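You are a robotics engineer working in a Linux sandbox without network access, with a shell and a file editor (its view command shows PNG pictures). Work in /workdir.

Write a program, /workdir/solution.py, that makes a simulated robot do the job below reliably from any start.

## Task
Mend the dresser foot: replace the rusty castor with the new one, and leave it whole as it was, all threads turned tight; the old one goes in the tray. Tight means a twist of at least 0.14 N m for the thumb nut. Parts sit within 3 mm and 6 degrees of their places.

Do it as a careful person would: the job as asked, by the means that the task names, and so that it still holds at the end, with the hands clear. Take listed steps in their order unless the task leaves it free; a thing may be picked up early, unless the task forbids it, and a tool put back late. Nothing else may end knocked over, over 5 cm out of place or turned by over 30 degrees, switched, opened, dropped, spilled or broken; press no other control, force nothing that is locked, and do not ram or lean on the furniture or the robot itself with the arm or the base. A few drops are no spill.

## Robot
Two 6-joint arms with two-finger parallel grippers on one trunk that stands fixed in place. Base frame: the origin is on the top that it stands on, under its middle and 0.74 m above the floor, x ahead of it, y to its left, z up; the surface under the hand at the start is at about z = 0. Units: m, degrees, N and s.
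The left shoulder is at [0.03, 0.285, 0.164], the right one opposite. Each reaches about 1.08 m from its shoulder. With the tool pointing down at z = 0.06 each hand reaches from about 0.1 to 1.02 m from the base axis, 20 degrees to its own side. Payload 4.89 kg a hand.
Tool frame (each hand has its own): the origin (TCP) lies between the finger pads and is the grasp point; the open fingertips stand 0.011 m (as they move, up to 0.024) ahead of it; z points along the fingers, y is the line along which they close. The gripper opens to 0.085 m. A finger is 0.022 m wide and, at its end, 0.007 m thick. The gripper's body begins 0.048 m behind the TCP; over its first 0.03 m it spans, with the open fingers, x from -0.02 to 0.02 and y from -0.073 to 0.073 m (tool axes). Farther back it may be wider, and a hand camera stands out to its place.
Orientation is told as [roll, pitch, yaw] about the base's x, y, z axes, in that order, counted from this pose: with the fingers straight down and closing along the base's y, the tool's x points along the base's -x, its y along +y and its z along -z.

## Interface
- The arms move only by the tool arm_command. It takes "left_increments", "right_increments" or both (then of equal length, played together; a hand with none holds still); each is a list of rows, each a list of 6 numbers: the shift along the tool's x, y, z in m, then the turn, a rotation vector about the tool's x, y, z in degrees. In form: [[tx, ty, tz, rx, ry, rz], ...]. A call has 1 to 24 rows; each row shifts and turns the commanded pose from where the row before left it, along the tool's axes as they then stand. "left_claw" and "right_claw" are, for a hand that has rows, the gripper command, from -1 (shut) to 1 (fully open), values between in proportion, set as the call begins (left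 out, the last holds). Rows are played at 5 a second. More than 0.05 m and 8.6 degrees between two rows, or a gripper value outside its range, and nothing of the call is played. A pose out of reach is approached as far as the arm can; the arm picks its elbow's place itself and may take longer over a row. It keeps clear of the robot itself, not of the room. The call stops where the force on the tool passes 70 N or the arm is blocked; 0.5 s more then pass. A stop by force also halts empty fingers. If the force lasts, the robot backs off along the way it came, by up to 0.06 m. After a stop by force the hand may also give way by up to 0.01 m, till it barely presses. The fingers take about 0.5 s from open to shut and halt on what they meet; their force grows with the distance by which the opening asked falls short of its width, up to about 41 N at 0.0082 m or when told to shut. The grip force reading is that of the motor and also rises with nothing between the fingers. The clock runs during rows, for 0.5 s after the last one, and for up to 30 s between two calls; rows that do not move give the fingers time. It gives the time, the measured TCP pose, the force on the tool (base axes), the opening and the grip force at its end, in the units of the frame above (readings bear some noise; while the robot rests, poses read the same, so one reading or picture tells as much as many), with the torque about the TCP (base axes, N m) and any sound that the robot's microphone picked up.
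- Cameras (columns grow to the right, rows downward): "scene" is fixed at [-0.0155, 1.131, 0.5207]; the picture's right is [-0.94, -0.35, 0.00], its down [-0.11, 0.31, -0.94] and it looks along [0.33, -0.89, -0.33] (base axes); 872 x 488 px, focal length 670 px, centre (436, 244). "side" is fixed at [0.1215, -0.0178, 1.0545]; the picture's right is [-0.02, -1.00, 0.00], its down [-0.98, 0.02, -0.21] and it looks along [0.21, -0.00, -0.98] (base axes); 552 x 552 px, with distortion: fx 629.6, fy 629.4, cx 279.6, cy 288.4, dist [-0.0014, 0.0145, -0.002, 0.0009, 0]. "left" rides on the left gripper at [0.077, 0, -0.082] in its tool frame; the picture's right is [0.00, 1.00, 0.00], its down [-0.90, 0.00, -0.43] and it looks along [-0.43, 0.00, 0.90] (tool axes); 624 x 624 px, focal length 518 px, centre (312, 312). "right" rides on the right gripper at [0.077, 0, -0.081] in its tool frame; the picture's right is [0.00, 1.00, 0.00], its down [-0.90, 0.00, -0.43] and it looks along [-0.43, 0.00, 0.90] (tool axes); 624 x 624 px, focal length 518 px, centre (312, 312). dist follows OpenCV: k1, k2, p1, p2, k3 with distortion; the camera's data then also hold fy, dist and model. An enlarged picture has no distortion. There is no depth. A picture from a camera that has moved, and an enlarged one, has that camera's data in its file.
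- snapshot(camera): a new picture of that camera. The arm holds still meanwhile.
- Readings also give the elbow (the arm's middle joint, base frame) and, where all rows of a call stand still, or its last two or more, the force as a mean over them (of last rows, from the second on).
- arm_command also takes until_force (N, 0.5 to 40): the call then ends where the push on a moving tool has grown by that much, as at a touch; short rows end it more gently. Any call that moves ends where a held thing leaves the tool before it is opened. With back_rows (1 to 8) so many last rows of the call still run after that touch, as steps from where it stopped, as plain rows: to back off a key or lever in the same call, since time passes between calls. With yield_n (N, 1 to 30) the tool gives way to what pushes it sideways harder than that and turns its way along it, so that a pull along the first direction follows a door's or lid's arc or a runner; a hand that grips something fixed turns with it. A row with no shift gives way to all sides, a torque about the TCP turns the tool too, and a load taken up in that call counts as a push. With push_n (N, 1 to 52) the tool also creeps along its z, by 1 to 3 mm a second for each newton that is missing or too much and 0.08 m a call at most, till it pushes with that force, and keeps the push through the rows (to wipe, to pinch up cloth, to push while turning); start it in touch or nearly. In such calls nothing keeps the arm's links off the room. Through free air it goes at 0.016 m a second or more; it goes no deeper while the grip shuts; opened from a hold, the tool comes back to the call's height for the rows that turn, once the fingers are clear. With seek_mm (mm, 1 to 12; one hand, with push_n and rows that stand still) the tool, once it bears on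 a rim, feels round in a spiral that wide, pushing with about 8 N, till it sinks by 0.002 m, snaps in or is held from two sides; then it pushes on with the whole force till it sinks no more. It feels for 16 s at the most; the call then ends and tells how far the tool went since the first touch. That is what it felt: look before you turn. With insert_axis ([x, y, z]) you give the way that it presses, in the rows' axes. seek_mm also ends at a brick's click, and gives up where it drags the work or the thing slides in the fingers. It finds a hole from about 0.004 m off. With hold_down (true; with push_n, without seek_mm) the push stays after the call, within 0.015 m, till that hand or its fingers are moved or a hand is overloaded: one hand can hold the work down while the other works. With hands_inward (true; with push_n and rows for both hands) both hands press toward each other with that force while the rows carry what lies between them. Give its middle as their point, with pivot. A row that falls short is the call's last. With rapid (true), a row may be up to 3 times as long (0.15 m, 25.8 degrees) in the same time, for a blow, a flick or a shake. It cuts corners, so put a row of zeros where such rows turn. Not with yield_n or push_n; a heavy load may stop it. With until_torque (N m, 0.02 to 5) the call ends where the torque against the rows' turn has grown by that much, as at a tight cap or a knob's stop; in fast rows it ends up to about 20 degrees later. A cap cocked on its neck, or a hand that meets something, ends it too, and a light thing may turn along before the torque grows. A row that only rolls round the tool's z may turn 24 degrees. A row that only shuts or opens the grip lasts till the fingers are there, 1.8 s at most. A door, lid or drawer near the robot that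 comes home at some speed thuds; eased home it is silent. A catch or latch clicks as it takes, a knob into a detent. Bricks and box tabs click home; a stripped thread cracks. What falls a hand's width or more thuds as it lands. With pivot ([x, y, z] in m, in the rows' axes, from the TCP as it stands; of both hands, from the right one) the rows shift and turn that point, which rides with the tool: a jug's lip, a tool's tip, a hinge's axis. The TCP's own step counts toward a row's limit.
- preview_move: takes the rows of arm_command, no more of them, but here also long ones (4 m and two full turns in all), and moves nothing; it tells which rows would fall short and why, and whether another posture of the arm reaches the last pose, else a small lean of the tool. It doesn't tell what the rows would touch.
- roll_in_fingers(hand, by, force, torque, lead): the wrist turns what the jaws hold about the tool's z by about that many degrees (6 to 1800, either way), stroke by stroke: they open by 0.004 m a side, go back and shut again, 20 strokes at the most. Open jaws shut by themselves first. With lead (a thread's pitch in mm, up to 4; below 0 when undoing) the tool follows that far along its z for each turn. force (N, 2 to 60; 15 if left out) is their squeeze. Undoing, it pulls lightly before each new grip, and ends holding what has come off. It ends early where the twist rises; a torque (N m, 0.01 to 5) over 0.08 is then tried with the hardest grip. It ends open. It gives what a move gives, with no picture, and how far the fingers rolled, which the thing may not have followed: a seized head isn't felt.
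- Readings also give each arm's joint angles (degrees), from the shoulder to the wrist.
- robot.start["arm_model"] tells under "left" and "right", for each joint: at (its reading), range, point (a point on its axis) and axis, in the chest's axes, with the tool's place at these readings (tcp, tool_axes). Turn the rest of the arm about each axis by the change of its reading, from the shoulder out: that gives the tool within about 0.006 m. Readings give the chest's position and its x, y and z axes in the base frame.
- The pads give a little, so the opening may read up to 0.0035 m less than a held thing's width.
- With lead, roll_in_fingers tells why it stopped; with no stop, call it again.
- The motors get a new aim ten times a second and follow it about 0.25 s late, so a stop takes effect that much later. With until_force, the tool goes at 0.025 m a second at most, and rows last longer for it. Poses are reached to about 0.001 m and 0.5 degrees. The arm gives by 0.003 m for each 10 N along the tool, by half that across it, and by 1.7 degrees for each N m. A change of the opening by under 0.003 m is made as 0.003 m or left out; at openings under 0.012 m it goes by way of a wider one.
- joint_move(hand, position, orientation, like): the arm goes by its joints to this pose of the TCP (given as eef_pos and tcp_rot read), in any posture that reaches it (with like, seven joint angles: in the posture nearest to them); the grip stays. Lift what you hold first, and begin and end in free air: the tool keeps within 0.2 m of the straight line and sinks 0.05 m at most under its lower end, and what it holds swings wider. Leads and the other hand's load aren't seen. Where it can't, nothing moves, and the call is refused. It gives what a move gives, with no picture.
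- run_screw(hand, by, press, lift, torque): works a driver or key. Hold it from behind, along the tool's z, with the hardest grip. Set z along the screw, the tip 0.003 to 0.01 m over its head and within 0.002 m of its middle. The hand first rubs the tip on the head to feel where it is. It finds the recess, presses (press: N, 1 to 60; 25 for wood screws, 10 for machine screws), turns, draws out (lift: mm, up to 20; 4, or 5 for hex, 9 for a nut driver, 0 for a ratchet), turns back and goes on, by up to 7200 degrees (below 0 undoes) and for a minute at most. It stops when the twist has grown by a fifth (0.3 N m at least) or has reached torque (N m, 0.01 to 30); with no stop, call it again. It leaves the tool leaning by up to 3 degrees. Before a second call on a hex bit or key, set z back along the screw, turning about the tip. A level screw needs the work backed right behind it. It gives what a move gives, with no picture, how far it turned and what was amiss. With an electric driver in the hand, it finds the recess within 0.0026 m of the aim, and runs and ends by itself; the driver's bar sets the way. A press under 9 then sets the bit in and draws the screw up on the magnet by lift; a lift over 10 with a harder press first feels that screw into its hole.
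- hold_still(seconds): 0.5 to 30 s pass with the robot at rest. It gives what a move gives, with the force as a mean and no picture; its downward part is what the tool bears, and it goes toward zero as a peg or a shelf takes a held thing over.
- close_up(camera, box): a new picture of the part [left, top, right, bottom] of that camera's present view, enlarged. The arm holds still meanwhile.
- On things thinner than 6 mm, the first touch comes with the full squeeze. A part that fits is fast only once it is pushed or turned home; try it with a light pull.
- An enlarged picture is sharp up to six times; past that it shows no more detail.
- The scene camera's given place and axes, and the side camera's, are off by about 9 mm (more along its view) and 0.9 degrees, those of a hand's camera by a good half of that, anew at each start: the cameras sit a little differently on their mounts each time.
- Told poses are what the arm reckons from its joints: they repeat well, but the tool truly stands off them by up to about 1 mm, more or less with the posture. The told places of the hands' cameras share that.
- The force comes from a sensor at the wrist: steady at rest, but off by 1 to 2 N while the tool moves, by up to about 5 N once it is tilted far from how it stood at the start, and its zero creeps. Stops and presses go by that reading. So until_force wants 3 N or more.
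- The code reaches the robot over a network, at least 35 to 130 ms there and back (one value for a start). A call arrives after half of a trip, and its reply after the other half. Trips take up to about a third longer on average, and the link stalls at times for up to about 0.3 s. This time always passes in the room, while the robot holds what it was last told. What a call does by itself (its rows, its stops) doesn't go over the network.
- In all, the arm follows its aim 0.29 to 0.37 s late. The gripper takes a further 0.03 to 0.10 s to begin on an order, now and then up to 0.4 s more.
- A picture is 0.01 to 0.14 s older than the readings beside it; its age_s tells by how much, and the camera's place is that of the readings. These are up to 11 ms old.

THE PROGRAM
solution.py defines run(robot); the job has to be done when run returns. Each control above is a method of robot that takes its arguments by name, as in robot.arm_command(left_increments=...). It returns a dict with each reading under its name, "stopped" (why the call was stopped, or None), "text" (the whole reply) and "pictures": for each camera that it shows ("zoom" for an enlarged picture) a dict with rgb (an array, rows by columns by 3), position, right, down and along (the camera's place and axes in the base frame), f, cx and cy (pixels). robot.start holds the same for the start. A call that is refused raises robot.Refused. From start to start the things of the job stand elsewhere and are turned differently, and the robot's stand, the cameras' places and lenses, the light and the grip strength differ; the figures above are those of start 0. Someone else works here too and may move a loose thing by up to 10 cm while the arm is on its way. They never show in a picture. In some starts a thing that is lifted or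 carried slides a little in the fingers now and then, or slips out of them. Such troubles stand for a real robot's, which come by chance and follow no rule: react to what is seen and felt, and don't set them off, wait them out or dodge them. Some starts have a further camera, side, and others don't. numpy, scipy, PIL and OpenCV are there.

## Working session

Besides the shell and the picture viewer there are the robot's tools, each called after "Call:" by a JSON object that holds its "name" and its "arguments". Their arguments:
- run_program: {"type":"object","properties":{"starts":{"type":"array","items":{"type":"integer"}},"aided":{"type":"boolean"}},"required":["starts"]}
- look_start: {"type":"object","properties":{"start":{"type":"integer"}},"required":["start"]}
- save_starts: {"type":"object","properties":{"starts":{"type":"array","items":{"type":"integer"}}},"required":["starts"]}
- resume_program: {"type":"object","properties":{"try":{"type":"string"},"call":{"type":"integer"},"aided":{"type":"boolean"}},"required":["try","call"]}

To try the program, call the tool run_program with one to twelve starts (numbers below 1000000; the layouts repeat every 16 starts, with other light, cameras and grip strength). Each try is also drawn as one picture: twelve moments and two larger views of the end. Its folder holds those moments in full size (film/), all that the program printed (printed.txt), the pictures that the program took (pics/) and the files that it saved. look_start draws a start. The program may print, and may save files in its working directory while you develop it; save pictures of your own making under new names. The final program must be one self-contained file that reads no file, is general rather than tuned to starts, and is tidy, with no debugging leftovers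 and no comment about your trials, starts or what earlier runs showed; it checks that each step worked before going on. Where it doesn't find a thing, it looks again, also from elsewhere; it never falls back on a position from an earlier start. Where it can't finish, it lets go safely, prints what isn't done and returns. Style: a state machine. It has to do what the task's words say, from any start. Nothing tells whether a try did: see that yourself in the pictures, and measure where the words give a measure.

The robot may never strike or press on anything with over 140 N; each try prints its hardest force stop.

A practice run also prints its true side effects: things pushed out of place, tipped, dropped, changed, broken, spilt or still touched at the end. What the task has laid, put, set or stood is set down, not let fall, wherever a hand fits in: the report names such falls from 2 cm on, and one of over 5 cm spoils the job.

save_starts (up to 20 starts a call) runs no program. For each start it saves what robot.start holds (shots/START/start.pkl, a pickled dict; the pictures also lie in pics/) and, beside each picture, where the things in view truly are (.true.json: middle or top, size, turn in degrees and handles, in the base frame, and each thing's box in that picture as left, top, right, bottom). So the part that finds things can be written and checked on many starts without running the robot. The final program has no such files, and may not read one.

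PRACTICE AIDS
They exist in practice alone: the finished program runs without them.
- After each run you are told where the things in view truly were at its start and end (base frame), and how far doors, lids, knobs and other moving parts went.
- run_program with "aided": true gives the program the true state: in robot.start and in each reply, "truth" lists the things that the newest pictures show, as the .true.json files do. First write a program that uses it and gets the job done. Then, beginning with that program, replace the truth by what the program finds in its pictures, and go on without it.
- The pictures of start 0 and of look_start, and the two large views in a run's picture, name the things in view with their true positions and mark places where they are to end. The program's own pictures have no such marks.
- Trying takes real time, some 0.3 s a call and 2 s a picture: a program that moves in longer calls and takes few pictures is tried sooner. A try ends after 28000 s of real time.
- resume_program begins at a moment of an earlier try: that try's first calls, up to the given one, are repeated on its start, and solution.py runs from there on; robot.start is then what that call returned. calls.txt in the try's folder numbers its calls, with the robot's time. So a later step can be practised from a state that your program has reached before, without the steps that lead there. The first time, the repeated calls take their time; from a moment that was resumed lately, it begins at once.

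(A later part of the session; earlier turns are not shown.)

Call:
{"name": "run_program", "arguments": {"starts": [20,21,22,23,24,25,26,27,28,29,30,31], "aided": true}}

```text
start 20: the program ran to its end; ended at 1019 s after 583 calls; force stops 0; side effects: none; picture: runs/019_start20/film.png
truly, at the start (base frame, m): dresser foot middle [0.405, 0.126, 0.04], turned -80.0 degrees; new castor middle [0.231, -0.137, 0.014], turned -82.0 degrees; thumb nut middle [0.438, 0.122, 0.06], turned -80.0 degrees; thumb nut middle [0.347, 0.155, 0.06], turned -80.0 degrees; thumb nut middle [0.364, 0.06, 0.06], turned -80.0 degrees; rusty castor middle [0.396, 0.115, 0.054], turned -80.0 degrees; scrap tray top [0.269, 0.361, 0.013], turned -85.0 degrees; rusty castor wheel middle [0.373, 0.111, 0.09], turned to -0.0 degrees (shut 0.0, open 360.0); rusty castor fork middle [0.382, 0.112, 0.067], turned to 0.0 degrees (shut 0.0, open 360.0); dresser foot leaflet middle [0.67, 0.083, 0.133], turned -90.0 degrees; castor work board middle [0.345, 0.122, 0.005], turned -85.0 degrees; tray middle [0.269, 0.361, 0.023], turned -85.0 degrees; new castor wheel middle [0.207, -0.141, 0.05], turned to 0.0 degrees (shut 0.0, open 360.0); new castor fork middle [0.216, -0.139, 0.027], turned to -0.0 degrees (shut 0.0, open 360.0)
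truly, at the end (base frame, m): dresser foot middle [0.4, 0.127, 0.04], turned -81.0 degrees; new castor middle [0.391, 0.116, 0.054], turned -81.0 degrees; thumb nut middle [0.433, 0.123, 0.06], turned -71.0 degrees; thumb nut middle [0.342, 0.157, 0.06], turned 7.0 degrees; thumb nut middle [0.357, 0.062, 0.06], turned -83.0 degrees; rusty castor middle [0.283, 0.364, 0.018], turned -80.0 degrees; scrap tray top [0.269, 0.361, 0.013], turned -85.0 degrees; rusty castor wheel middle [0.259, 0.36, 0.054], turned to -1.4 degrees (shut 0.0, open 360.0); rusty castor fork middle [0.268, 0.361, 0.031], turned to 0.4 degrees (shut 0.0, open 360.0); tray middle [0.269, 0.361, 0.023], turned -85.0 degrees; new castor wheel middle [0.368, 0.112, 0.09], turned to -0.6 degrees (shut 0.0, open 360.0); new castor fork middle [0.377, 0.114, 0.067], turned to -0.6 degrees (shut 0.0, open 360.0); castor work board middle [0.345, 0.122, 0.005], turned -85.0 degrees
truly, parts that move: rusty castor wheel turns from 0 (shut) to 360 (open) degrees: -0 at the start, -1.4 to 0.1 on the way, -1.4 at the end; rusty castor fork turns from 0 (shut) to 360 (open) degrees: 0 at the start, -0.3 to 0.4 on the way, 0.4 at the end; new castor wheel turns from 0 (shut) to 360 (open) degrees: 0 at the start, -0.6 to 0.2 on the way, -0.6 at the end; new castor fork turns from 0 (shut) to 360 (open) degrees: -0 at the start, -0.6 to -0 on the way, -0.6 at the end
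Done: the new castor is on, its nuts are tight and the old one is in the tray.

start 21: the program ran to its end; ended at 1125 s after 630 calls; force stops 0; side effects: none; picture: runs/019_start21/film.png
truly, at the start (base frame, m): dresser foot middle [0.35, 0.027, 0.04], turned -86.0 degrees; new castor middle [0.209, -0.25, 0.014], turned 170.0 degrees; thumb nut middle [0.383, 0.02, 0.06], turned -86.0 degrees; thumb nut middle [0.295, 0.063, 0.06], turned -86.0 degrees; thumb nut middle [0.302, -0.034, 0.06], turned -86.0 degrees; rusty castor middle [0.341, 0.018, 0.054], turned -86.0 degrees; scrap tray top [0.28, 0.264, 0.013], turned -90.0 degrees; dresser foot leaflet middle [0.662, 0.003, 0.133], turned -91.0 degrees; tray middle [0.28, 0.264, 0.023], turned -90.0 degrees; rusty castor wheel middle [0.317, 0.016, 0.09], turned to -0.0 degrees (shut 0.0, open 360.0); rusty castor fork middle [0.326, 0.016, 0.067], turned to 0.0 degrees (shut 0.0, open 360.0); new castor wheel middle [0.213, -0.226, 0.05], turned to -0.0 degrees (shut 0.0, open 360.0); new castor fork middle [0.212, -0.235, 0.027], turned to 0.0 degrees (shut 0.0, open 360.0)
truly, at the end (base frame, m): dresser foot middle [0.347, 0.025, 0.04], turned -86.0 degrees; new castor middle [0.337, 0.016, 0.054], turned -86.0 degrees; thumb nut middle [0.379, 0.019, 0.06], turned -159.0 degrees; thumb nut middle [0.292, 0.061, 0.06], turned 1.0 degrees; thumb nut middle [0.299, -0.036, 0.06], turned -74.0 degrees; rusty castor middle [0.291, 0.264, 0.018], turned -85.0 degrees; scrap tray top [0.28, 0.263, 0.013], turned -90.0 degrees; rusty castor wheel middle [0.267, 0.262, 0.054], turned to 0.3 degrees (shut 0.0, open 360.0); rusty castor fork middle [0.276, 0.263, 0.031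], turned to -0.0 degrees (shut 0.0, open 360.0); tray middle [0.28, 0.263, 0.023], turned -90.0 degrees; new castor wheel middle [0.314, 0.014, 0.09], turned to -1.1 degrees (shut 0.0, open 360.0); new castor fork middle [0.323, 0.015, 0.067], turned to 2.6 degrees (shut 0.0, open 360.0); castor work board middle [0.335, 0.018, 0.005], turned -90.0 degrees
truly, parts that move: rusty castor wheel turns from 0 (shut) to 360 (open) degrees: -0 at the start, -0 to 0.3 on the way, 0.3 at the end; rusty castor fork turns from 0 (shut) to 360 (open) degrees: 0 at the start, -2.1 to 0 on the way, -0 at the end; new castor wheel turns from 0 (shut) to 360 (open) degrees: -0 at the start, -1.1 to 0.1 on the way, -1.1 at the end; new castor fork turns from 0 (shut) to 360 (open) degrees: 0 at the start, 0 to 2.7 on the way, 2.6 at the end
Trouble in lay_nut: there is nothing between the fingers.
Done: the new castor is on, its nuts are tight and the old one is in the tray.

start 22: the program ran to its end; ended at 1027 s after 579 calls; force stops 0; side effects: none; picture: runs/019_start22/film.png
truly, at the start (base frame, m): dresser foot middle [0.324, -0.046, 0.04], turned -74.0 degrees; new castor middle [0.263, -0.314, 0.014], turned -68.0 degrees; thumb nut middle [0.357, -0.046, 0.06], turned -74.0 degrees; thumb nut middle [0.263, -0.023, 0.06], turned -74.0 degrees; thumb nut middle [0.29, -0.116, 0.06], turned -74.0 degrees; rusty castor middle [0.317, -0.058, 0.054], turned -74.0 degrees; scrap tray top [0.26, 0.203, 0.013], turned -88.0 degrees; dresser foot leaflet middle [0.659, -0.118, 0.133], turned -91.0 degrees; rusty castor wheel middle [0.294, -0.064, 0.09], turned to -0.0 degrees (shut 0.0, open 360.0); rusty castor fork middle [0.303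, -0.062, 0.067], turned to 0.0 degrees (shut 0.0, open 360.0); new castor wheel middle [0.241, -0.323, 0.05], turned to -0.0 degrees (shut 0.0, open 360.0); new castor fork middle [0.249, -0.319, 0.027], turned to -0.0 degrees (shut 0.0, open 360.0); castor work board middle [0.326, -0.04, 0.005], turned -88.0 degrees
truly, at the end (base frame, m): dresser foot middle [0.318, -0.045, 0.04], turned -73.0 degrees; new castor middle [0.311, -0.057, 0.054], turned -73.0 degrees; thumb nut middle [0.351, -0.044, 0.06], turned -66.0 degrees; thumb nut middle [0.257, -0.022, 0.06], turned 13.0 degrees; thumb nut middle [0.285, -0.115, 0.06], turned -76.0 degrees; rusty castor middle [0.274, 0.208, 0.018], turned -73.0 degrees; scrap tray top [0.261, 0.202, 0.013], turned -88.0 degrees; rusty castor wheel middle [0.251, 0.201, 0.054], turned to 0.0 degrees (shut 0.0, open 360.0); rusty castor fork middle [0.26, 0.204, 0.031], turned to 2.2 degrees (shut 0.0, open 360.0); tray middle [0.261, 0.202, 0.023], turned -88.0 degrees; new castor wheel middle [0.288, -0.064, 0.09], turned to -1.2 degrees (shut 0.0, open 360.0); new castor fork middle [0.297, -0.061, 0.067], turned to 0.0 degrees (shut 0.0, open 360.0); castor work board middle [0.326, -0.04, 0.005], turned -88.0 degrees
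truly, parts that move: rusty castor wheel turns from 0 (shut) to 360 (open) degrees: -0 at the start, -0 to -0 on the way, 0 at the end; rusty castor fork turns from 0 (shut) to 360 (open) degrees: 0 at the start, 0 to 2.2 on the way, 2.2 at the end; new castor wheel turns from 0 (shut) to 360 (open) degrees: -0 at the start, -1.5 to 0.1 on the way, -1.2 at the end; new castor fork turns from 0 (shut) to 360 (open) degrees: -0 at the start, -0 to 1.3 on the way, 0 at the end
Done: the new castor is on, its nuts are tight and the old one is in the tray.

start 23: the program ran to its end; ended at 1095 s after 584 calls; force stops 0; side effects: none; picture: runs/019_start23/film.png
truly, at the start (base frame, m): dresser foot middle [0.339, 0.004, 0.04], turned -83.0 degrees; new castor middle [0.19, -0.235, 0.014], turned 106.0 degrees; thumb nut middle [0.372, -0.001, 0.06], turned -83.0 degrees; thumb nut middle [0.283, 0.037, 0.06], turned -83.0 degrees; thumb nut middle [0.294, -0.059, 0.06], turned -83.0 degrees; rusty castor middle [0.33, -0.006, 0.054], turned -83.0 degrees; scrap tray top [0.275, 0.243, 0.013], turned -90.0 degrees; dresser foot leaflet middle [0.619, -0.033, 0.133], turned -90.0 degrees; rusty castor wheel middle [0.306, -0.009, 0.09], turned to -0.0 degrees (shut 0.0, open 360.0); rusty castor fork middle [0.315, -0.008, 0.067], turned to 0.0 degrees (shut 0.0, open 360.0); tray middle [0.275, 0.243, 0.023], turned -90.0 degrees; new castor wheel middle [0.213, -0.229, 0.05], turned to -0.0 degrees (shut 0.0, open 360.0); castor work board middle [0.332, -0.002, 0.005], turned -90.0 degrees; new castor fork middle [0.204, -0.231, 0.027], turned to -0.0 degrees (shut 0.0, open 360.0)
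truly, at the end (base frame, m): dresser foot middle [0.337, 0.005, 0.04], turned -84.0 degrees; new castor middle [0.328, -0.005, 0.054], turned -84.0 degrees; thumb nut middle [0.37, 0.0, 0.06], turned -75.0 degrees; thumb nut middle [0.281, 0.039, 0.06], turned 1.0 degrees; thumb nut middle [0.291, -0.057, 0.06], turned -91.0 degrees; rusty castor middle [0.29, 0.249, 0.018], turned -83.0 degrees; scrap tray top [0.276, 0.243, 0.013], turned -90.0 degrees; rusty castor wheel middle [0.267, 0.246, 0.054], turned to -2.5 degrees (shut 0.0, open 360.0); rusty castor fork middle [0.276, 0.247, 0.031], turned to -0.1 degrees (shut 0.0, open 360.0); tray middle [0.276, 0.243, 0.023], turned -90.0 degrees; new castor wheel middle [0.304, -0.006, 0.09], turned to 0.0 degrees (shut 0.0, open 360.0); new castor fork middle [0.313, -0.006, 0.067], turned to -3.2 degrees (shut 0.0, open 360.0); castor work board middle [0.332, -0.002, 0.005], turned -90.0 degrees
truly, parts that move: rusty castor wheel turns from 0 (shut) to 360 (open) degrees: -0 at the start, -2.5 to 0.1 on the way, -2.5 at the end; rusty castor fork turns from 0 (shut) to 360 (open) degrees: 0 at the start, -0.3 to 0 on the way, -0.1 at the end; new castor wheel turns from 0 (shut) to 360 (open) degrees: -0 at the start, -0.1 to -0 on the way, 0 at the end; new castor fork turns from 0 (shut) to 360 (open) degrees: -0 at the start, -3.7 to -0 on the way, -3.2 at the end
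Done: the new castor is on, its nuts are tight and the old one is in the tray.

start 24: the program ran to its end; ended at 1047 s after 586 calls; force stops 0; side effects: none; picture: runs/019_start24/film.png
truly, at the start (base frame, m): dresser foot middle [0.396, -0.021, 0.04], turned -96.0 degrees; new castor middle [0.219, -0.249, 0.014], turned 61.0 degrees; thumb nut middle [0.427, -0.033, 0.06], turned -96.0 degrees; thumb nut middle [0.349, 0.024, 0.06], turned -96.0 degrees; thumb nut middle [0.338, -0.072, 0.06], turned -96.0 degrees; rusty castor middle [0.385, -0.029, 0.054], turned -96.0 degrees; scrap tray top [0.292, 0.229, 0.013], turned -90.0 degrees; dresser foot leaflet middle [0.638, 0.043, 0.133], turned -89.0 degrees; tray middle [0.292, 0.229, 0.023], turned -90.0 degrees; rusty castor wheel middle [0.361, -0.026, 0.09], turned to -0.0 degrees (shut 0.0, open 360.0); rusty castor fork middle [0.37, -0.027, 0.067], turned to 0.0 degrees (shut 0.0, open 360.0); castor work board middle [0.346, -0.016, 0.005], turned -90.0 degrees
truly, at the end (base frame, m): dresser foot middle [0.393, -0.018, 0.04], turned -97.0 degrees; new castor middle [0.382, -0.026, 0.054], turned -97.0 degrees; thumb nut middle [0.423, -0.031, 0.06], turned -24.0 degrees; thumb nut middle [0.346, 0.027, 0.06], turned -8.0 degrees; thumb nut middle [0.334, -0.069, 0.06], turned -101.0 degrees; rusty castor middle [0.31, 0.223, 0.018], turned -96.0 degrees; scrap tray top [0.293, 0.228, 0.013], turned -90.0 degrees; rusty castor wheel middle [0.286, 0.226, 0.054], turned to -0.3 degrees (shut 0.0, open 360.0); rusty castor fork middle [0.295, 0.225, 0.031], turned to 1.3 degrees (shut 0.0, open 360.0); tray middle [0.293, 0.228, 0.023], turned -90.0 degrees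; new castor wheel middle [0.358, -0.023, 0.09], turned to 0.3 degrees (shut 0.0, open 360.0); new castor fork middle [0.367, -0.024, 0.067], turned to -2.2 degrees (shut 0.0, open 360.0); castor work board middle [0.347, -0.017, 0.005], turned -90.0 degrees; dresser foot leaflet middle [0.638, 0.043, 0.133], turned -89.0 degrees
truly, parts that move: rusty castor wheel turns from 0 (shut) to 360 (open) degrees: -0 at the start, -0.3 to -0 on the way, -0.3 at the end; rusty castor fork turns from 0 (shut) to 360 (open) degrees: 0 at the start, -0.1 to 1.3 on the way, 1.3 at the end; new castor wheel turns from 0 (shut) to 360 (open) degrees: -0 at the start, -0 to 1.3 on the way, 0.3 at the end; new castor fork turns from 0 (shut) to 360 (open) degrees: 0 at the start, -3.1 to 0.7 on the way, -2.2 at the end
Done: the new castor is on, its nuts are tight and the old one is in the tray.

start 25: the program ran to its end; ended at 1014 s after 595 calls; force stops 0; side effects: none; picture: runs/019_start25/film.png
truly, at the start (base frame, m): dresser foot middle [0.31, 0.047, 0.04], turned -100.0 degrees; new castor middle [0.208, -0.206, 0.014], turned 139.0 degrees; thumb nut middle [0.34, 0.032, 0.06], turned -100.0 degrees; thumb nut middle [0.265, 0.095, 0.06], turned -100.0 degrees; thumb nut middle [0.249, -0.001, 0.06], turned -100.0 degrees; rusty castor middle [0.298, 0.04, 0.054], turned -100.0 degrees; scrap tray top [0.313, 0.303, 0.013], turned -92.0 degrees; dresser foot leaflet middle [0.659, 0.031, 0.133], turned -90.0 degrees; rusty castor wheel middle [0.275, 0.044, 0.09], turned to -0.0 degrees (shut 0.0, open 360.0); castor work board middle [0.359, 0.057, 0.005], turned -92.0 degrees; rusty castor fork middle [0.284, 0.042, 0.067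], turned to 0.0 degrees (shut 0.0, open 360.0); new castor wheel middle [0.223, -0.188, 0.05], turned to 0.0 degrees (shut 0.0, open 360.0); new castor fork middle [0.217, -0.195, 0.027], turned to 0.0 degrees (shut 0.0, open 360.0)
truly, at the end (base frame, m): dresser foot middle [0.307, 0.047, 0.04], turned -100.0 degrees; new castor middle [0.296, 0.04, 0.054], turned -99.0 degrees; thumb nut middle [0.337, 0.033, 0.06], turned -25.0 degrees; thumb nut middle [0.263, 0.095, 0.06], turned -14.0 degrees; thumb nut middle [0.246, 0.0, 0.06], turned -109.0 degrees; rusty castor middle [0.328, 0.298, 0.018], turned -100.0 degrees; scrap tray top [0.313, 0.303, 0.013], turned -92.0 degrees; rusty castor wheel middle [0.304, 0.301, 0.054], turned to 0.4 degrees (shut 0.0, open 360.0); rusty castor fork middle [0.313, 0.3, 0.031], turned to 2.0 degrees (shut 0.0, open 360.0); tray middle [0.313, 0.303, 0.023], turned -92.0 degrees; new castor wheel middle [0.272, 0.046, 0.09], turned to 0.0 degrees (shut 0.0, open 360.0); new castor fork middle [0.281, 0.043, 0.067], turned to -6.9 degrees (shut 0.0, open 360.0); castor work board middle [0.36, 0.056, 0.005], turned -92.0 degrees
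truly, parts that move: rusty castor wheel turns from 0 (shut) to 360 (open) degrees: -0 at the start, -0 to 0.4 on the way, 0.4 at the end; rusty castor fork turns from 0 (shut) to 360 (open) degrees: 0 at the start, -0.4 to 2 on the way, 2 at the end; new castor wheel turns from 0 (shut) to 360 (open) degrees: 0 at the start, 0 to 0.1 on the way, 0 at the end; new castor fork turns from 0 (shut) to 360 (open) degrees: 0 at the start, -7.2 to 0 on the way, -6.9 at the end
Done: the new castor is on, its nuts are tight and the old one is in the tray.

start 26: the program ran to its end; ended at 1055 s after 585 calls; force stops 0; side effects: none; picture: runs/019_start26/film.png
truly, at the start (base frame, m): dresser foot middle [0.278, -0.001, 0.04], turned -84.0 degrees; new castor middle [0.203, -0.272, 0.014], turned 107.0 degrees; thumb nut middle [0.31, -0.007, 0.06], turned -84.0 degrees; thumb nut middle [0.222, 0.032, 0.06], turned -84.0 degrees; thumb nut middle [0.232, -0.064, 0.06], turned -84.0 degrees; rusty castor middle [0.269, -0.011, 0.054], turned -84.0 degrees; scrap tray top [0.271, 0.248, 0.013], turned -90.0 degrees; dresser foot leaflet middle [0.612, -0.065, 0.133], turned -90.0 degrees; tray middle [0.271, 0.248, 0.023], turned -90.0 degrees
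truly, at the end (base frame, m): dresser foot middle [0.275, 0.001, 0.04], turned -84.0 degrees; new castor middle [0.267, -0.009, 0.054], turned -84.0 degrees; thumb nut middle [0.308, -0.005, 0.06], turned -75.0 degrees; thumb nut middle [0.22, 0.035, 0.06], turned 2.0 degrees; thumb nut middle [0.229, -0.062, 0.06], turned -92.0 degrees; rusty castor middle [0.281, 0.252, 0.018], turned -84.0 degrees; scrap tray top [0.271, 0.247, 0.013], turned -90.0 degrees; rusty castor wheel middle [0.258, 0.25, 0.054], turned to -1.8 degrees (shut 0.0, open 360.0); rusty castor fork middle [0.267, 0.251, 0.031], turned to 0.2 degrees (shut 0.0, open 360.0); tray middle [0.271, 0.247, 0.023], turned -90.0 degrees; new castor wheel middle [0.243, -0.011, 0.09], turned to 0.7 degrees (shut 0.0, open 360.0); new castor fork middle [0.252, -0.01, 0.067], turned to -1.4 degrees (shut 0.0, open 360.0); castor work board middle [0.326, 0.002, 0.005], turned -90.0 degrees
truly, parts that move: rusty castor wheel turns from 0 (shut) to 360 (open) degrees: -0 at the start, -1.8 to -0 on the way, -1.8 at the end; rusty castor fork turns from 0 (shut) to 360 (open) degrees: 0 at the start, 0 to 0.3 on the way, 0.2 at the end; new castor wheel turns from 0 (shut) to 360 (open) degrees: 0 at the start, 0 to 0.8 on the way, 0.7 at the end; new castor fork turns from 0 (shut) to 360 (open) degrees: 0 at the start, -3.2 to 0.1 on the way, -1.4 at the end
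Done: the new castor is on, its nuts are tight and the old one is in the tray.

start 27: the program ran to its end; ended at 1056 s after 587 calls; force stops 0; side effects: none; picture: runs/019_start27/film.png
truly, at the start (base frame, m): dresser foot middle [0.314, 0.075, 0.04], turned -101.0 degrees; new castor middle [0.199, -0.195, 0.014], turned 119.0 degrees; thumb nut middle [0.344, 0.061, 0.06], turned -101.0 degrees; thumb nut middle [0.271, 0.124, 0.06], turned -101.0 degrees; thumb nut middle [0.253, 0.029, 0.06], turned -101.0 degrees; rusty castor middle [0.303, 0.068, 0.054], turned -101.0 degrees; scrap tray top [0.254, 0.332, 0.013], turned -91.0 degrees; dresser foot leaflet middle [0.637, 0.189, 0.133], turned -89.0 degrees
truly, at the end (base frame, m): dresser foot middle [0.314, 0.079, 0.04], turned -101.0 degrees; new castor middle [0.302, 0.072, 0.054], turned -101.0 degrees; thumb nut middle [0.343, 0.064, 0.06], turned -28.0 degrees; thumb nut middle [0.27, 0.127, 0.06], turned -12.0 degrees; thumb nut middle [0.252, 0.032, 0.06], turned -103.0 degrees; rusty castor middle [0.267, 0.33, 0.018], turned -100.0 degrees; scrap tray top [0.254, 0.332, 0.013], turned -91.0 degrees; rusty castor wheel middle [0.243, 0.335, 0.054], turned to 0.3 degrees (shut 0.0, open 360.0); rusty castor fork middle [0.252, 0.333, 0.031], turned to -0.2 degrees (shut 0.0, open 360.0); tray middle [0.254, 0.332, 0.023], turned -91.0 degrees; new castor wheel middle [0.279, 0.077, 0.09], turned to 0.9 degrees (shut 0.0, open 360.0); new castor fork middle [0.287, 0.075, 0.067], turned to -2.4 degrees (shut 0.0, open 360.0); castor work board middle [0.305, 0.086, 0.005], turned -91.0 degrees; dresser foot leaflet middle [0.637, 0.189, 0.133], turned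 -89.0 degrees
truly, parts that move: rusty castor wheel turns from 0 (shut) to 360 (open) degrees: -0 at the start, -0 to 0.3 on the way, 0.3 at the end; rusty castor fork turns from 0 (shut) to 360 (open) degrees: 0 at the start, -0.3 to 0.1 on the way, -0.2 at the end; new castor wheel turns from 0 (shut) to 360 (open) degrees: -0 at the start, -0 to 1 on the way, 0.9 at the end; new castor fork turns from 0 (shut) to 360 (open) degrees: 0 at the start, -3 to 1 on the way, -2.4 at the end
Done: the new castor is on, its nuts are tight and the old one is in the tray.

start 28: the program ran to its end; ended at 1053 s after 588 calls; force stops 0; side effects: none; picture: runs/019_start28/film.png
truly, at the start (base frame, m): dresser foot middle [0.377, -0.006, 0.04], turned -88.0 degrees; new castor middle [0.225, -0.303, 0.014], turned 124.0 degrees; thumb nut middle [0.409, -0.013, 0.06], turned -88.0 degrees; thumb nut middle [0.323, 0.032, 0.06], turned -88.0 degrees; thumb nut middle [0.327, -0.065, 0.06], turned -88.0 degrees; rusty castor middle [0.367, -0.015, 0.054], turned -88.0 degrees; scrap tray top [0.302, 0.242, 0.013], turned -94.0 degrees; dresser foot leaflet middle [0.652, -0.039, 0.133], turned -90.0 degrees; rusty castor wheel middle [0.343, -0.016, 0.09], turned to -0.0 degrees (shut 0.0, open 360.0); rusty castor fork middle [0.352, -0.015, 0.067], turned to 0.0 degrees (shut 0.0, open 360.0); new castor wheel middle [0.245, -0.29, 0.05], turned to -0.0 degrees (shut 0.0, open 360.0); new castor fork middle [0.237, -0.295, 0.027], turned to -0.0 degrees (shut 0.0, open 360.0); tray middle [0.302, 0.242, 0.023], turned -94.0 degrees; castor work board middle [0.339, -0.006, 0.005], turned -94.0 degrees
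truly, at the end (base frame, m): dresser foot middle [0.373, -0.005, 0.04], turned -89.0 degrees; new castor middle [0.363, -0.014, 0.054], turned -89.0 degrees; thumb nut middle [0.405, -0.014, 0.06], turned -12.0 degrees; thumb nut middle [0.32, 0.033, 0.06], turned -3.0 degrees; thumb nut middle [0.322, -0.064, 0.06], turned -101.0 degrees; rusty castor middle [0.313, 0.243, 0.018], turned -88.0 degrees; scrap tray top [0.303, 0.242, 0.013], turned -94.0 degrees; rusty castor wheel middle [0.289, 0.243, 0.054], turned to -2.0 degrees (shut 0.0, open 360.0); rusty castor fork middle [0.298, 0.243, 0.031], turned to 0.8 degrees (shut 0.0, open 360.0); tray middle [0.303, 0.242, 0.023], turned -94.0 degrees; new castor wheel middle [0.339, -0.014, 0.09], turned to -0.2 degrees (shut 0.0, open 360.0); new castor fork middle [0.348, -0.015, 0.067], turned to -3.6 degrees (shut 0.0, open 360.0); castor work board middle [0.34, -0.007, 0.005], turned -94.0 degrees
truly, parts that move: rusty castor wheel turns from 0 (shut) to 360 (open) degrees: -0 at the start, -2 to -0 on the way, -2 at the end; rusty castor fork turns from 0 (shut) to 360 (open) degrees: 0 at the start, -0.1 to 0.8 on the way, 0.8 at the end; new castor wheel turns from 0 (shut) to 360 (open) degrees: -0 at the start, -0.2 to 0.2 on the way, -0.2 at the end; new castor fork turns from 0 (shut) to 360 (open) degrees: -0 at the start, -4.5 to -0 on the way, -3.6 at the end
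Done: the new castor is on, its nuts are tight and the old one is in the tray.

start 29: the program ran to its end; ended at 1246 s after 743 calls; force stops 0; side effects: none; picture: runs/019_start29/film.png
truly, at the start (base frame, m): dresser foot middle [0.395, 0.033, 0.04], turned -96.0 degrees; new castor middle [0.208, -0.185, 0.014], turned 70.0 degrees; thumb nut middle [0.426, 0.021, 0.06], turned -96.0 degrees; thumb nut middle [0.347, 0.078, 0.06], turned -96.0 degrees; thumb nut middle [0.337, -0.019, 0.06], turned -96.0 degrees; rusty castor middle [0.384, 0.026, 0.054], turned -96.0 degrees; scrap tray top [0.309, 0.285, 0.013], turned -91.0 degrees; dresser foot leaflet middle [0.655, 0.044, 0.133], turned -90.0 degrees; rusty castor wheel middle [0.36, 0.028, 0.09], turned to -0.0 degrees (shut 0.0, open 360.0); rusty castor fork middle [0.369, 0.027, 0.067], turned to 0.0 degrees (shut 0.0, open 360.0); tray middle [0.309, 0.285, 0.023], turned -91.0 degrees; new castor wheel middle [0.23, -0.193, 0.05], turned to -0.0 degrees (shut 0.0, open 360.0); castor work board middle [0.359, 0.039, 0.005], turned -91.0 degrees; new castor fork middle [0.222, -0.19, 0.027], turned to -0.0 degrees (shut 0.0, open 360.0)
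truly, at the end (base frame, m): dresser foot middle [0.39, 0.034, 0.04], turned -95.0 degrees; new castor middle [0.379, 0.025, 0.054], turned -95.0 degrees; thumb nut middle [0.421, 0.022, 0.06], turned -24.0 degrees; thumb nut middle [0.342, 0.078, 0.06], turned -7.0 degrees; thumb nut middle [0.333, -0.019, 0.06], turned -98.0 degrees; rusty castor middle [0.319, 0.282, 0.018], turned -96.0 degrees; scrap tray top [0.31, 0.284, 0.013], turned -91.0 degrees; rusty castor wheel middle [0.295, 0.284, 0.054], turned to -3.5 degrees (shut 0.0, open 360.0); rusty castor fork middle [0.304, 0.283, 0.031], turned to 0.2 degrees (shut 0.0, open 360.0); tray middle [0.31, 0.284, 0.023], turned -91.0 degrees; new castor wheel middle [0.355, 0.028, 0.09], turned to 0.2 degrees (shut 0.0, open 360.0); new castor fork middle [0.364, 0.027, 0.067], turned to -1.5 degrees (shut 0.0, open 360.0); castor work board middle [0.359, 0.038, 0.005], turned -91.0 degrees; dresser foot leaflet middle [0.655, 0.044, 0.133], turned -90.0 degrees
truly, parts that move: rusty castor wheel turns from 0 (shut) to 360 (open) degrees: -0 at the start, -3.5 to -0 on the way, -3.5 at the end; rusty castor fork turns from 0 (shut) to 360 (open) degrees: 0 at the start, 0 to 0.2 on the way, 0.2 at the end; new castor wheel turns from 0 (shut) to 360 (open) degrees: -0 at the start, -0.1 to 0.3 on the way, 0.2 at the end; new castor fork turns from 0 (shut) to 360 (open) degrees: -0 at the start, -2.1 to 0.9 on the way, -1.5 at the end
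Trouble in seat_castor: the load does not come all the way down.
Trouble in tighten_nut: the nut does not get tight.
Done: the new castor is on, its nuts are tight and the old one is in the tray.

start 30: the program ran to its end; ended at 1036 s after 602 calls; force stops 0; side effects: none; picture: runs/019_start30/film.png
truly, at the start (base frame, m): dresser foot middle [0.348, -0.023, 0.04], turned -87.0 degrees; new castor middle [0.283, -0.208, 0.014], turned -92.0 degrees; thumb nut middle [0.381, -0.03, 0.06], turned -87.0 degrees; thumb nut middle [0.294, 0.014, 0.06], turned -87.0 degrees; thumb nut middle [0.299, -0.083, 0.06], turned -87.0 degrees; rusty castor middle [0.339, -0.033, 0.054], turned -87.0 degrees; scrap tray top [0.295, 0.232, 0.013], turned -89.0 degrees; dresser foot leaflet middle [0.652, -0.034, 0.133], turned -91.0 degrees; tray middle [0.295, 0.232, 0.023], turned -89.0 degrees; new castor wheel middle [0.259, -0.207, 0.05], turned to -0.0 degrees (shut 0.0, open 360.0); rusty castor wheel middle [0.315, -0.034, 0.09], turned to -0.0 degrees (shut 0.0, open 360.0); new castor fork middle [0.268, -0.207, 0.027], turned to 0.0 degrees (shut 0.0, open 360.0); rusty castor fork middle [0.324, -0.033, 0.067], turned to 0.0 degrees (shut 0.0, open 360.0)
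truly, at the end (base frame, m): dresser foot middle [0.345, -0.022, 0.04], turned -87.0 degrees; new castor middle [0.335, -0.032, 0.054], turned -87.0 degrees; thumb nut middle [0.377, -0.029, 0.06], turned -61.0 degrees; thumb nut middle [0.291, 0.015, 0.06], turned 1.0 degrees; thumb nut middle [0.296, -0.082, 0.06], turned -71.0 degrees; rusty castor middle [0.306, 0.236, 0.018], turned -88.0 degrees; scrap tray top [0.295, 0.232, 0.013], turned -89.0 degrees; rusty castor wheel middle [0.282, 0.235, 0.054], turned to 0.3 degrees (shut 0.0, open 360.0); rusty castor fork middle [0.291, 0.236, 0.031], turned to 3.2 degrees (shut 0.0, open 360.0); tray middle [0.295, 0.232, 0.023], turned -89.0 degrees; new castor wheel middle [0.312, -0.034, 0.09], turned to -1.9 degrees (shut 0.0, open 360.0); new castor fork middle [0.321, -0.033, 0.067], turned to 3.9 degrees (shut 0.0, open 360.0); castor work board middle [0.356, -0.012, 0.005], turned -89.0 degrees
truly, parts that move: new castor wheel turns from 0 (shut) to 360 (open) degrees: -0 at the start, -2.6 to 0.1 on the way, -1.9 at the end; rusty castor wheel turns from 0 (shut) to 360 (open) degrees: -0 at the start, -0 to 0.3 on the way, 0.3 at the end; new castor fork turns from 0 (shut) to 360 (open) degrees: 0 at the start, 0 to 4.9 on the way, 3.9 at the end; rusty castor fork turns from 0 (shut) to 360 (open) degrees: 0 at the start, 0 to 3.2 on the way, 3.2 at the end
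Trouble in take_nut: the load does not come all the way down.
Done: the new castor is on, its nuts are tight and the old one is in the tray.

start 31: the program ran to its end; ended at 1033 s after 579 calls; force stops 0; side effects: none; picture: runs/019_start31/film.png
truly, at the start (base frame, m): dresser foot middle [0.426, 0.095, 0.04], turned -92.0 degrees; new castor middle [0.287, -0.086, 0.014], turned -9.0 degrees; thumb nut middle [0.457, 0.085, 0.06], turned -92.0 degrees; thumb nut middle [0.375, 0.136, 0.06], turned -92.0 degrees; thumb nut middle [0.372, 0.04, 0.06], turned -92.0 degrees; rusty castor middle [0.415, 0.087, 0.054], turned -92.0 degrees; scrap tray top [0.314, 0.344, 0.013], turned -92.0 degrees; dresser foot leaflet middle [0.668, 0.128, 0.133], turned -91.0 degrees; rusty castor wheel middle [0.391, 0.087, 0.09], turned to -0.0 degrees (shut 0.0, open 360.0); rusty castor fork middle [0.401, 0.087, 0.067], turned to 0.0 degrees (shut 0.0, open 360.0); new castor wheel middle [0.283, -0.109, 0.05], turned to 0.0 degrees (shut 0.0, open 360.0); tray middle [0.314, 0.344, 0.023], turned -92.0 degrees; castor work board middle [0.361, 0.097, 0.005], turned -92.0 degrees; new castor fork middle [0.285, -0.1, 0.027], turned to 0.0 degrees (shut 0.0, open 360.0)
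truly, at the end (base frame, m): dresser foot middle [0.424, 0.096, 0.04], turned -93.0 degrees; new castor middle [0.414, 0.087, 0.054], turned -93.0 degrees; thumb nut middle [0.456, 0.085, 0.06], turned -62.0 degrees; thumb nut middle [0.374, 0.138, 0.06], turned -6.0 degrees; thumb nut middle [0.37, 0.041, 0.06], turned -94.0 degrees; rusty castor middle [0.332, 0.345, 0.018], turned -91.0 degrees; scrap tray top [0.314, 0.344, 0.013], turned -92.0 degrees; rusty castor wheel middle [0.308, 0.346, 0.054], turned to -4.5 degrees (shut 0.0, open 360.0); rusty castor fork middle [0.317, 0.346, 0.031], turned to -2.2 degrees (shut 0.0, open 360.0); tray middle [0.314, 0.344, 0.023], turned -92.0 degrees; new castor wheel middle [0.39, 0.088, 0.09], turned to 2.0 degrees (shut 0.0, open 360.0); new castor fork middle [0.399, 0.088, 0.067], turned to 2.0 degrees (shut 0.0, open 360.0); castor work board middle [0.361, 0.097, 0.005], turned -92.0 degrees; dresser foot leaflet middle [0.668, 0.128, 0.133], turned -91.0 degrees
truly, parts that move: rusty castor wheel turns from 0 (shut) to 360 (open) degrees: -0 at the start, -4.5 to -0 on the way, -4.5 at the end; rusty castor fork turns from 0 (shut) to 360 (open) degrees: 0 at the start, -2.2 to 0 on the way, -2.2 at the end; new castor wheel turns from 0 (shut) to 360 (open) degrees: 0 at the start, 0 to 2.1 on the way, 2 at the end; new castor fork turns from 0 (shut) to 360 (open) degrees: 0 at the start, 0 to 2.3 on the way, 2 at the end
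Done: the new castor is on, its nuts are tight and the old one is in the tray.
```

```bash
cd /workdir && grep -n "TROUBLE" runs/019_start*/log.txt; cat dev/dg.py; n=$(grep -n "TROUBLE seat_castor" runs/019_start29/log.txt | cut -d: -f1); sed -n "$((n-50)),$((n+25))p" runs/019_start29/log.txt | cut -c1-330
```

```text
runs/019_start21/log.txt:216:TROUBLE lay_nut there is nothing between the fingers
runs/019_start29/log.txt:443:TROUBLE seat_castor the load does not come all the way down
runs/019_start29/log.txt:941:TROUBLE tighten_nut the nut does not get tight
runs/019_start30/log.txt:453:TROUBLE take_nut the load does not come all the way down
# digest: dg.py log [from#] [to#] [-c calls] [-t truth]
import sys,re,ast
a=[x for x in sys.argv[1:] if not x.startswith('-')]; fl=[x for x in sys.argv[1:] if x.startswith('-')]
lo=int(a[1]) if len(a)>1 else 0; hi=int(a[2]) if len(a)>2 else 10**9
n=0; last={}; out=[]
for l in open(a[0]):
    l=l.rstrip('\n')
    if l.startswith('#'):
        n=int(l[1:].split()[0])
        if '-c' in fl and lo<=n<=hi and 'snapshot' not in l and 'preview' not in l:
            l=re.sub(r"\(left hand\)|left_|; the commanded.*|stopped in |[\[\]{}',]","",l); out.append(l[:170])
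        continue
    if 'TRUTH' in l:
        t=ast.literal_eval(l.split('TRUTH')[1].strip()); ch=[]
        for e in t:
            if 'fork' in e[0]: key=e[0]; v=(round(e[2]/4),)
            else: key=e[0]; v=tuple(round(x/0.004) for x in e[1])+(round((e[2] or 0)/4) if e[0]!='nut' else 0,round((e[3] or 0)/3))
            if v not in last.setdefault(key,[]): ch.append(f"{e[0]} {e[1] if 'fork' not in e[0] else ''} {e[2]}"+(f" tilt{e[3]}" if e[3] else ''))
        last={k:[] for k in last if k in [e[0] for e in t]}|{k:v for k,v in last.items() if k not in [e[0] for e in t]}
        for e in t:
            last.setdefault(e[0],[]).append((round(e[2]/4),) if 'fork' in e[0] else tuple(round(x/0.004) for x in e[1])+(round((e[2] or 0)/4) if e[0]!='nut' else 0,round((e[3] or 0)/3)))
        if ch and '-t' in fl and lo<=n<=hi: out.append(f'   T#{n} '+'; '.join(ch))
        continue
    if lo<=n<=hi:
        if '-s' in fl and not l.startswith(('TROUBLE',)): continue
        l=re.sub(r'(\d\.\d{4})\d+',r'\1',l); l=re.sub(r' +',' ',l).replace('[ ','[').replace('array','')
        out.append((f'@{n} ' if l.startswith(('STATE','TROUBLE')) else '  ')+l[:170])
print('\n'.join(out))
#289 t505.3 L16r {'left_claw': 1.0} [0.2549, -0.1893, 0.1649] [0.2, 25.6, 0.1] F [0.7, 0.4, 1.3] T [-0.02, 0.01, 0.02] g 0.0853 0.0 
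#290 snapshot 
   TRUTH [('dresser foot', [0.392, 0.034, 0.04], -96.0, 0), ('new castor', [0.208, -0.185, 0.014], 70.0, 0), ('nut', [0.428, -0.029, 0.057], -73.0, 0), ('nut', [0.404, 0.081, 0.057], -61.0, 0), ('nut', [0.382, -0.038, 0.057], -145.0, 0), ('rusty castor', [0.318, 0.282, 0.018], -96.0, 0), ('new fork', [0.222, -0.19, 0.027], -0.0,
PLATE 0.94 0.96 [-0.0002 -0.0001  0.0006] [-0.4694  1.4968 -0.0858]
FORK 120.0 0.8
CASTOR [ 0.2206 -0.1895  0.0091] 160.8 -19.2 0.0
#291 preview_move every row is in reach
GRASP [-19.1789   0.       0.    ] 0.0 -166.19062550445258
#292 t507.7 L7r {'left_claw': 0.176} [0.2271, -0.1919, 0.1556] [-0.3, 0.2, -19.1] F [0.4, -0.4, 0.5] T [0.08, 0.05, -0.01] g 0.0504 0.1 
#293 t508.5 L1r  [0.2266, -0.1913, 0.112] [0.1, 0.0, -19.0] F [0.1, -0.4, 1.1] T [0.07, 0.0, 0.0] g 0.0504 0.1 
#294 snapshot 
   TRUTH [('dresser foot', [0.392, 0.034, 0.04], -96.0, 0), ('new castor', [0.208, -0.185, 0.014], 70.0, 0), ('nut', [0.428, -0.029, 0.057], -73.0, 0), ('nut', [0.404, 0.081, 0.057], -61.0, 0), ('nut', [0.382, -0.038, 0.057], -145.0, 0), ('rusty castor', [0.318, 0.282, 0.018], -96.0, 0), ('new fork', [0.222, -0.19, 0.027], -0.0,
PLATE 0.87 0.85 [ 0.0004 -0.0006 -0.0003] [ 0.5092 -0.2446  0.2403]
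#295 t511.5 L11r {'until_force': 5.0} [0.2266, -0.1916, 0.057] [0.2, 0.0, -19.0] F [-0.2, 0.1, 1.1] T [-0.01, -0.04, 0.0] g 0.0504 0.0 
#296 t513.0 L3r {'left_claw': -0.718} [0.2266, -0.1915, 0.0571] [0.1, 0.0, -19.0] F [-0.2, 0.21, 1.64] T [0.1, 0.07, 0.01] g 0.0248 43.9 
#297 t514.1 L2r {'until_force': 10.0} [0.2267, -0.1911, 0.0645] [0.2, 0.0, -19.0] F [0.0, -0.3, -2.4] T [0.07, -0.01, -0.02] g 0.0248 43.9 
STATE bring_to_foot
#298 t519.3 L23r {'until_force': 4.0} [0.2368, -0.1553, 0.0645] [0.4, 0.1, 174.6] F [-0.2, -0.4, -2.1] T [0.06, -0.02, -0.01] g 0.0248 43.7 
#299 t522.8 L14r {'until_force': 4.0} [0.2363, -0.1545, 0.1321] [0.4, 0.1, 174.7] F [-0.1, 0.1, -2.6] T [0.0, -0.05, 0.0] g 0.0248 44.2 
#300 t528.5 L24r {'until_force': 4.0} [0.2898, -0.0491, 0.1314] [0.4, 0.0, 174.7] F [-0.2, 0.0, -2.1] T [0.0, -0.03, 0.0] g 0.0248 43.7 
#301 t532.8 L18r {'until_force': 4.0} [0.33, 0.0302, 0.1304] [0.5, 0.0, 174.7] F [-0.4, -0.7, -2.2] T [0.1, -0.06, -0.01] g 0.0248 44.1 
#302 snapshot 
   TRUTH [('dresser foot', [0.392, 0.034, 0.04], -96.0, 0), ('new castor', [0.35, 0.029, 0.087], -93.0, 0), ('nut', [0.428, -0.029, 0.057], -73.0, 0), ('nut', [0.404, 0.081, 0.057], -61.0, 0), ('nut', [0.382, -0.038, 0.057], -145.0, 0), ('rusty castor', [0.318, 0.282, 0.018], -96.0, 0), ('new fork', [0.335, 0.03, 0.101], -2.1, '
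PLATE 0.71 0.98 [-0.0007 -0.0001  0.0003] [-0.4874 -0.8918  2.3521]
STUDS {0: array([0.65 , 0.332]), 1: array([ 1.3777, -0.4203]), 2: array([2.6661, 0.2485])}
STATE seat_castor
ALIGN [32.5155 34.1195 30.7465]
#303 t534.0 L2r  [0.3633, 0.0273, 0.1137] [0.3, -1.0, 172.5] F [-0.2, 0.1, -1.8] T [-0.03, -0.02, 0.01] g 0.0248 43.9 
#304 snapshot 
   TRUTH [('dresser foot', [0.392, 0.034, 0.04], -96.0, 0), ('new castor', [0.383, 0.025, 0.07], -95.0, 1), ('nut', [0.428, -0.029, 0.057], -73.0, 0), ('nut', [0.404, 0.081, 0.057], -61.0, 0), ('nut', [0.382, -0.038, 0.057], -145.0, 0), ('rusty castor', [0.318, 0.282, 0.018], -96.0, 0), ('new fork', [0.368, 0.027, 0.084], -2.1, 
PLATE 0.8 1.0 [ 0.0003 -0.0007 -0.0004] [-0.1187  0.4566 -0.1519]
ALIGN [1.0502 0.959  0.7933]
#305 t535.0 L1r  [0.3628, 0.0282, 0.1151] [0.2, -0.5, 172.5] F [-0.2, -0.1, -2.3] T [0.02, -0.01, 0.0] g 0.0248 44.1 
#306 t535.9 L1r  [0.3617, 0.0283, 0.1143] [0.2, -0.5, 172.5] F [-0.1, -0.3, -2.2] T [0.06, 0.0, -0.01] g 0.0248 44.0 
#307 t536.8 L1r  [0.3618, 0.0284, 0.1146] [0.2, -0.6, 173.1] F [0.1, 0.1, -2.2] T [0.0, 0.02, -0.02] g 0.0248 44.0 
#308 snapshot 
   TRUTH [('dresser foot', [0.392, 0.034, 0.04], -96.0, 0), ('new castor', [0.382, 0.026, 0.071], -95.0, 1), ('nut', [0.428, -0.029, 0.057], -73.0, 0), ('nut', [0.404, 0.081, 0.057], -61.0, 0), ('nut', [0.382, -0.038, 0.057], -145.0, 0), ('rusty castor', [0.318, 0.282, 0.018], -96.0, 0), ('new fork', [0.367, 0.028, 0.085], -2.1,
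PLATE 0.77 0.99 [-0.0002 -0.0002  0.0003] [-0.0159 -0.1065  0.3781]
ALIGN [0.9623 1.1412 0.5025]
#309 t537.8 L1r  [0.3631, 0.0273, 0.1137] [-0.3, -0.8, 172.5] F [0.0, 0.0, -1.9] T [0.01, -0.01, -0.01] g 0.0248 43.5 
#310 t538.7 L1r  [0.3631, 0.0283, 0.1152] [0.2, -0.6, 172.5] F [-0.1, 0.0, -2.2] T [0.0, -0.02, -0.02] g 0.0248 43.3 
#311 t539.6 L1r  [0.3629, 0.0284, 0.1139] [0.2, -0.6, 173.0] F [-0.3, -0.2, -2.0] T [0.03, -0.05, -0.01] g 0.0248 43.3 
#312 snapshot 
   TRUTH [('dresser foot', [0.392, 0.034, 0.04], -96.0, 0), ('new castor', [0.383, 0.026, 0.071], -95.0, 1), ('nut', [0.428, -0.029, 0.057], -73.0, 0), ('nut', [0.404, 0.081, 0.057], -61.0, 0), ('nut', [0.382, -0.038, 0.057], -145.0, 0), ('rusty castor', [0.318, 0.282, 0.018], -96.0, 0), ('new fork', [0.368, 0.028, 0.084], -2.1,
PLATE 0.76 0.99 [0.0002 0.0003 0.0002] [-0.0188 -0.0213  0.3307]
ALIGN [0.9437 0.4002 0.7353]
#313 t541.1 L12r {'until_force': 4.0} [0.363, 0.0283, 0.108] [0.1, -0.6, 173.0] F [-0.1, -0.1, -1.4] T [0.01, -0.07, 0.01] g 0.0248 43.3 stopped in row 4 (left hand): FORCE
TOUCH 11.9
#314 t542.1 L11r {'until_force': 4.0} [0.3628, 0.0282, 0.1075] [0.1, -0.7, 173.0] F [0.0, -0.1, -1.8] T [0.03, 0.01, 0.0] g 0.0248 43.8 stopped in row 3 (left hand): FORCE
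TOUCH 11.4
TROUBLE seat_castor the load does not come all the way down
STATE recover
STATE set_castor_down
#315 t543.0 L1r  [0.3627, 0.0292, 0.1324] [0.3, -1.1, 173.0] F [0.1, 0.5, -2.6] T [-0.06, 0.01, -0.02] g 0.0248 44.4 
#316 t548.5 L24r {'until_force': 4.0} [0.2971, -0.0698, 0.1338] [0.3, -1.2, 173.0] F [0.2, 0.1, -2.0] T [0.02, 0.06, 0.0] g 0.0248 43.8 
#317 t554.0 L24r {'until_force': 4.0} [0.232, -0.1681, 0.1345] [0.3, -1.2, 173.0] F [0.0, 0.3, -2.1] T [-0.02, 0.0, -0.01] g 0.0248 43.6 
#318 t555.6 L5r {'until_force': 4.0} [0.2184, -0.1889, 0.1346] [0.3, -1.2, 173.0] F [-0.2, 0.3, -1.8] T [-0.02, -0.01, -0.02] g 0.0248 43.7 
STATE let_go
#319 t561.1 L24r {'until_force': 4.0} [0.2194, -0.1887, 0.0628] [0.3, -1.2, 173.0] F [-0.2, 0.0, -1.7] T [0.02, -0.02, 0.01] g 0.0248 43.6 
#320 t562.5 L21r {'until_force': 4.0} [0.2196, -0.1892, 0.0575] [0.3, -1.1, 173.0] F [0.0, 0.6, -1.7] T [-0.05, -0.01, 0.01] g 0.0248 43.9 stopped in row 4 (left hand): FORCE
#321 t564.0 L3r {'left_claw': np.float64(-0.134)} [0.2195, -0.1892, 0.0574] [0.3, -1.0, 173.0] F [-0.12, 0.1, 0.43] T [-0.01, -0.02, 0.0] g 0.0372 0.0 
#322 t565.3 L3r  [0.2194, -0.1893, 0.155] [-0.2, -1.2, 173.0] F [-0.1, 0.1, 0.2] T [0.0, -0.03, -0.02] g 0.0372 0.0 
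STATE choose
#323 preview_move every row is in reach
#324 t570.8 L24r {'left_claw': 1.0} [0.3702, -0.01, 0.2113] [0.1, 20.9, -32.0] F [0.2, 0.5, 1.2] T [-0.09, -0.03, 0.02] g 0.0853 0.1 
#325 t572.5 L5r {'left_claw': 1.0} [0.402, 0.0268, 0.2224] [0.4, 25.6, 0.1] F [0.3, 0.1, 0.8] T [0.0, -0.01, -0.02] g 0.0853 0.0 
#326 snapshot 
   TRUTH [('dresser foot', [0.392, 0.034, 0.04], -96.0, 0), ('new castor', [0.239, -0.191, 0.014], -95.0, 0), ('nut', [0.428, -0.029, 0.057], -73.0, 0), ('nut', [0.404, 0.081, 0.057], -61.0, 0), ('nut', [0.382, -0.038, 0.057], -145.0, 0), ('rusty castor', [0.318, 0.282, 0.018], -96.0, 0), ('rusty fork', [0.303, 0.283, 0.031], 0.
WOOD 0.79 [-0.0016 -0.0003  0.    ] -5.4
FOOT [0.3664 0.027  0.049 ] -5.4
COLLAR 0.01 0.97
COLLAR -0.03 0.96
COLLAR -0.02 0.96
STATE take_new_castor
#327 preview_move every row is in reach
#328 t575.0 L6r {'left_claw': 1.0} [0.2522, -0.1886, 0.2619] [-0.1, 25.5, -0.1] F [0.8, 0.4, 1.2] T [-0.02, 0.06, 0.0] g 0.0853 0.1 
```

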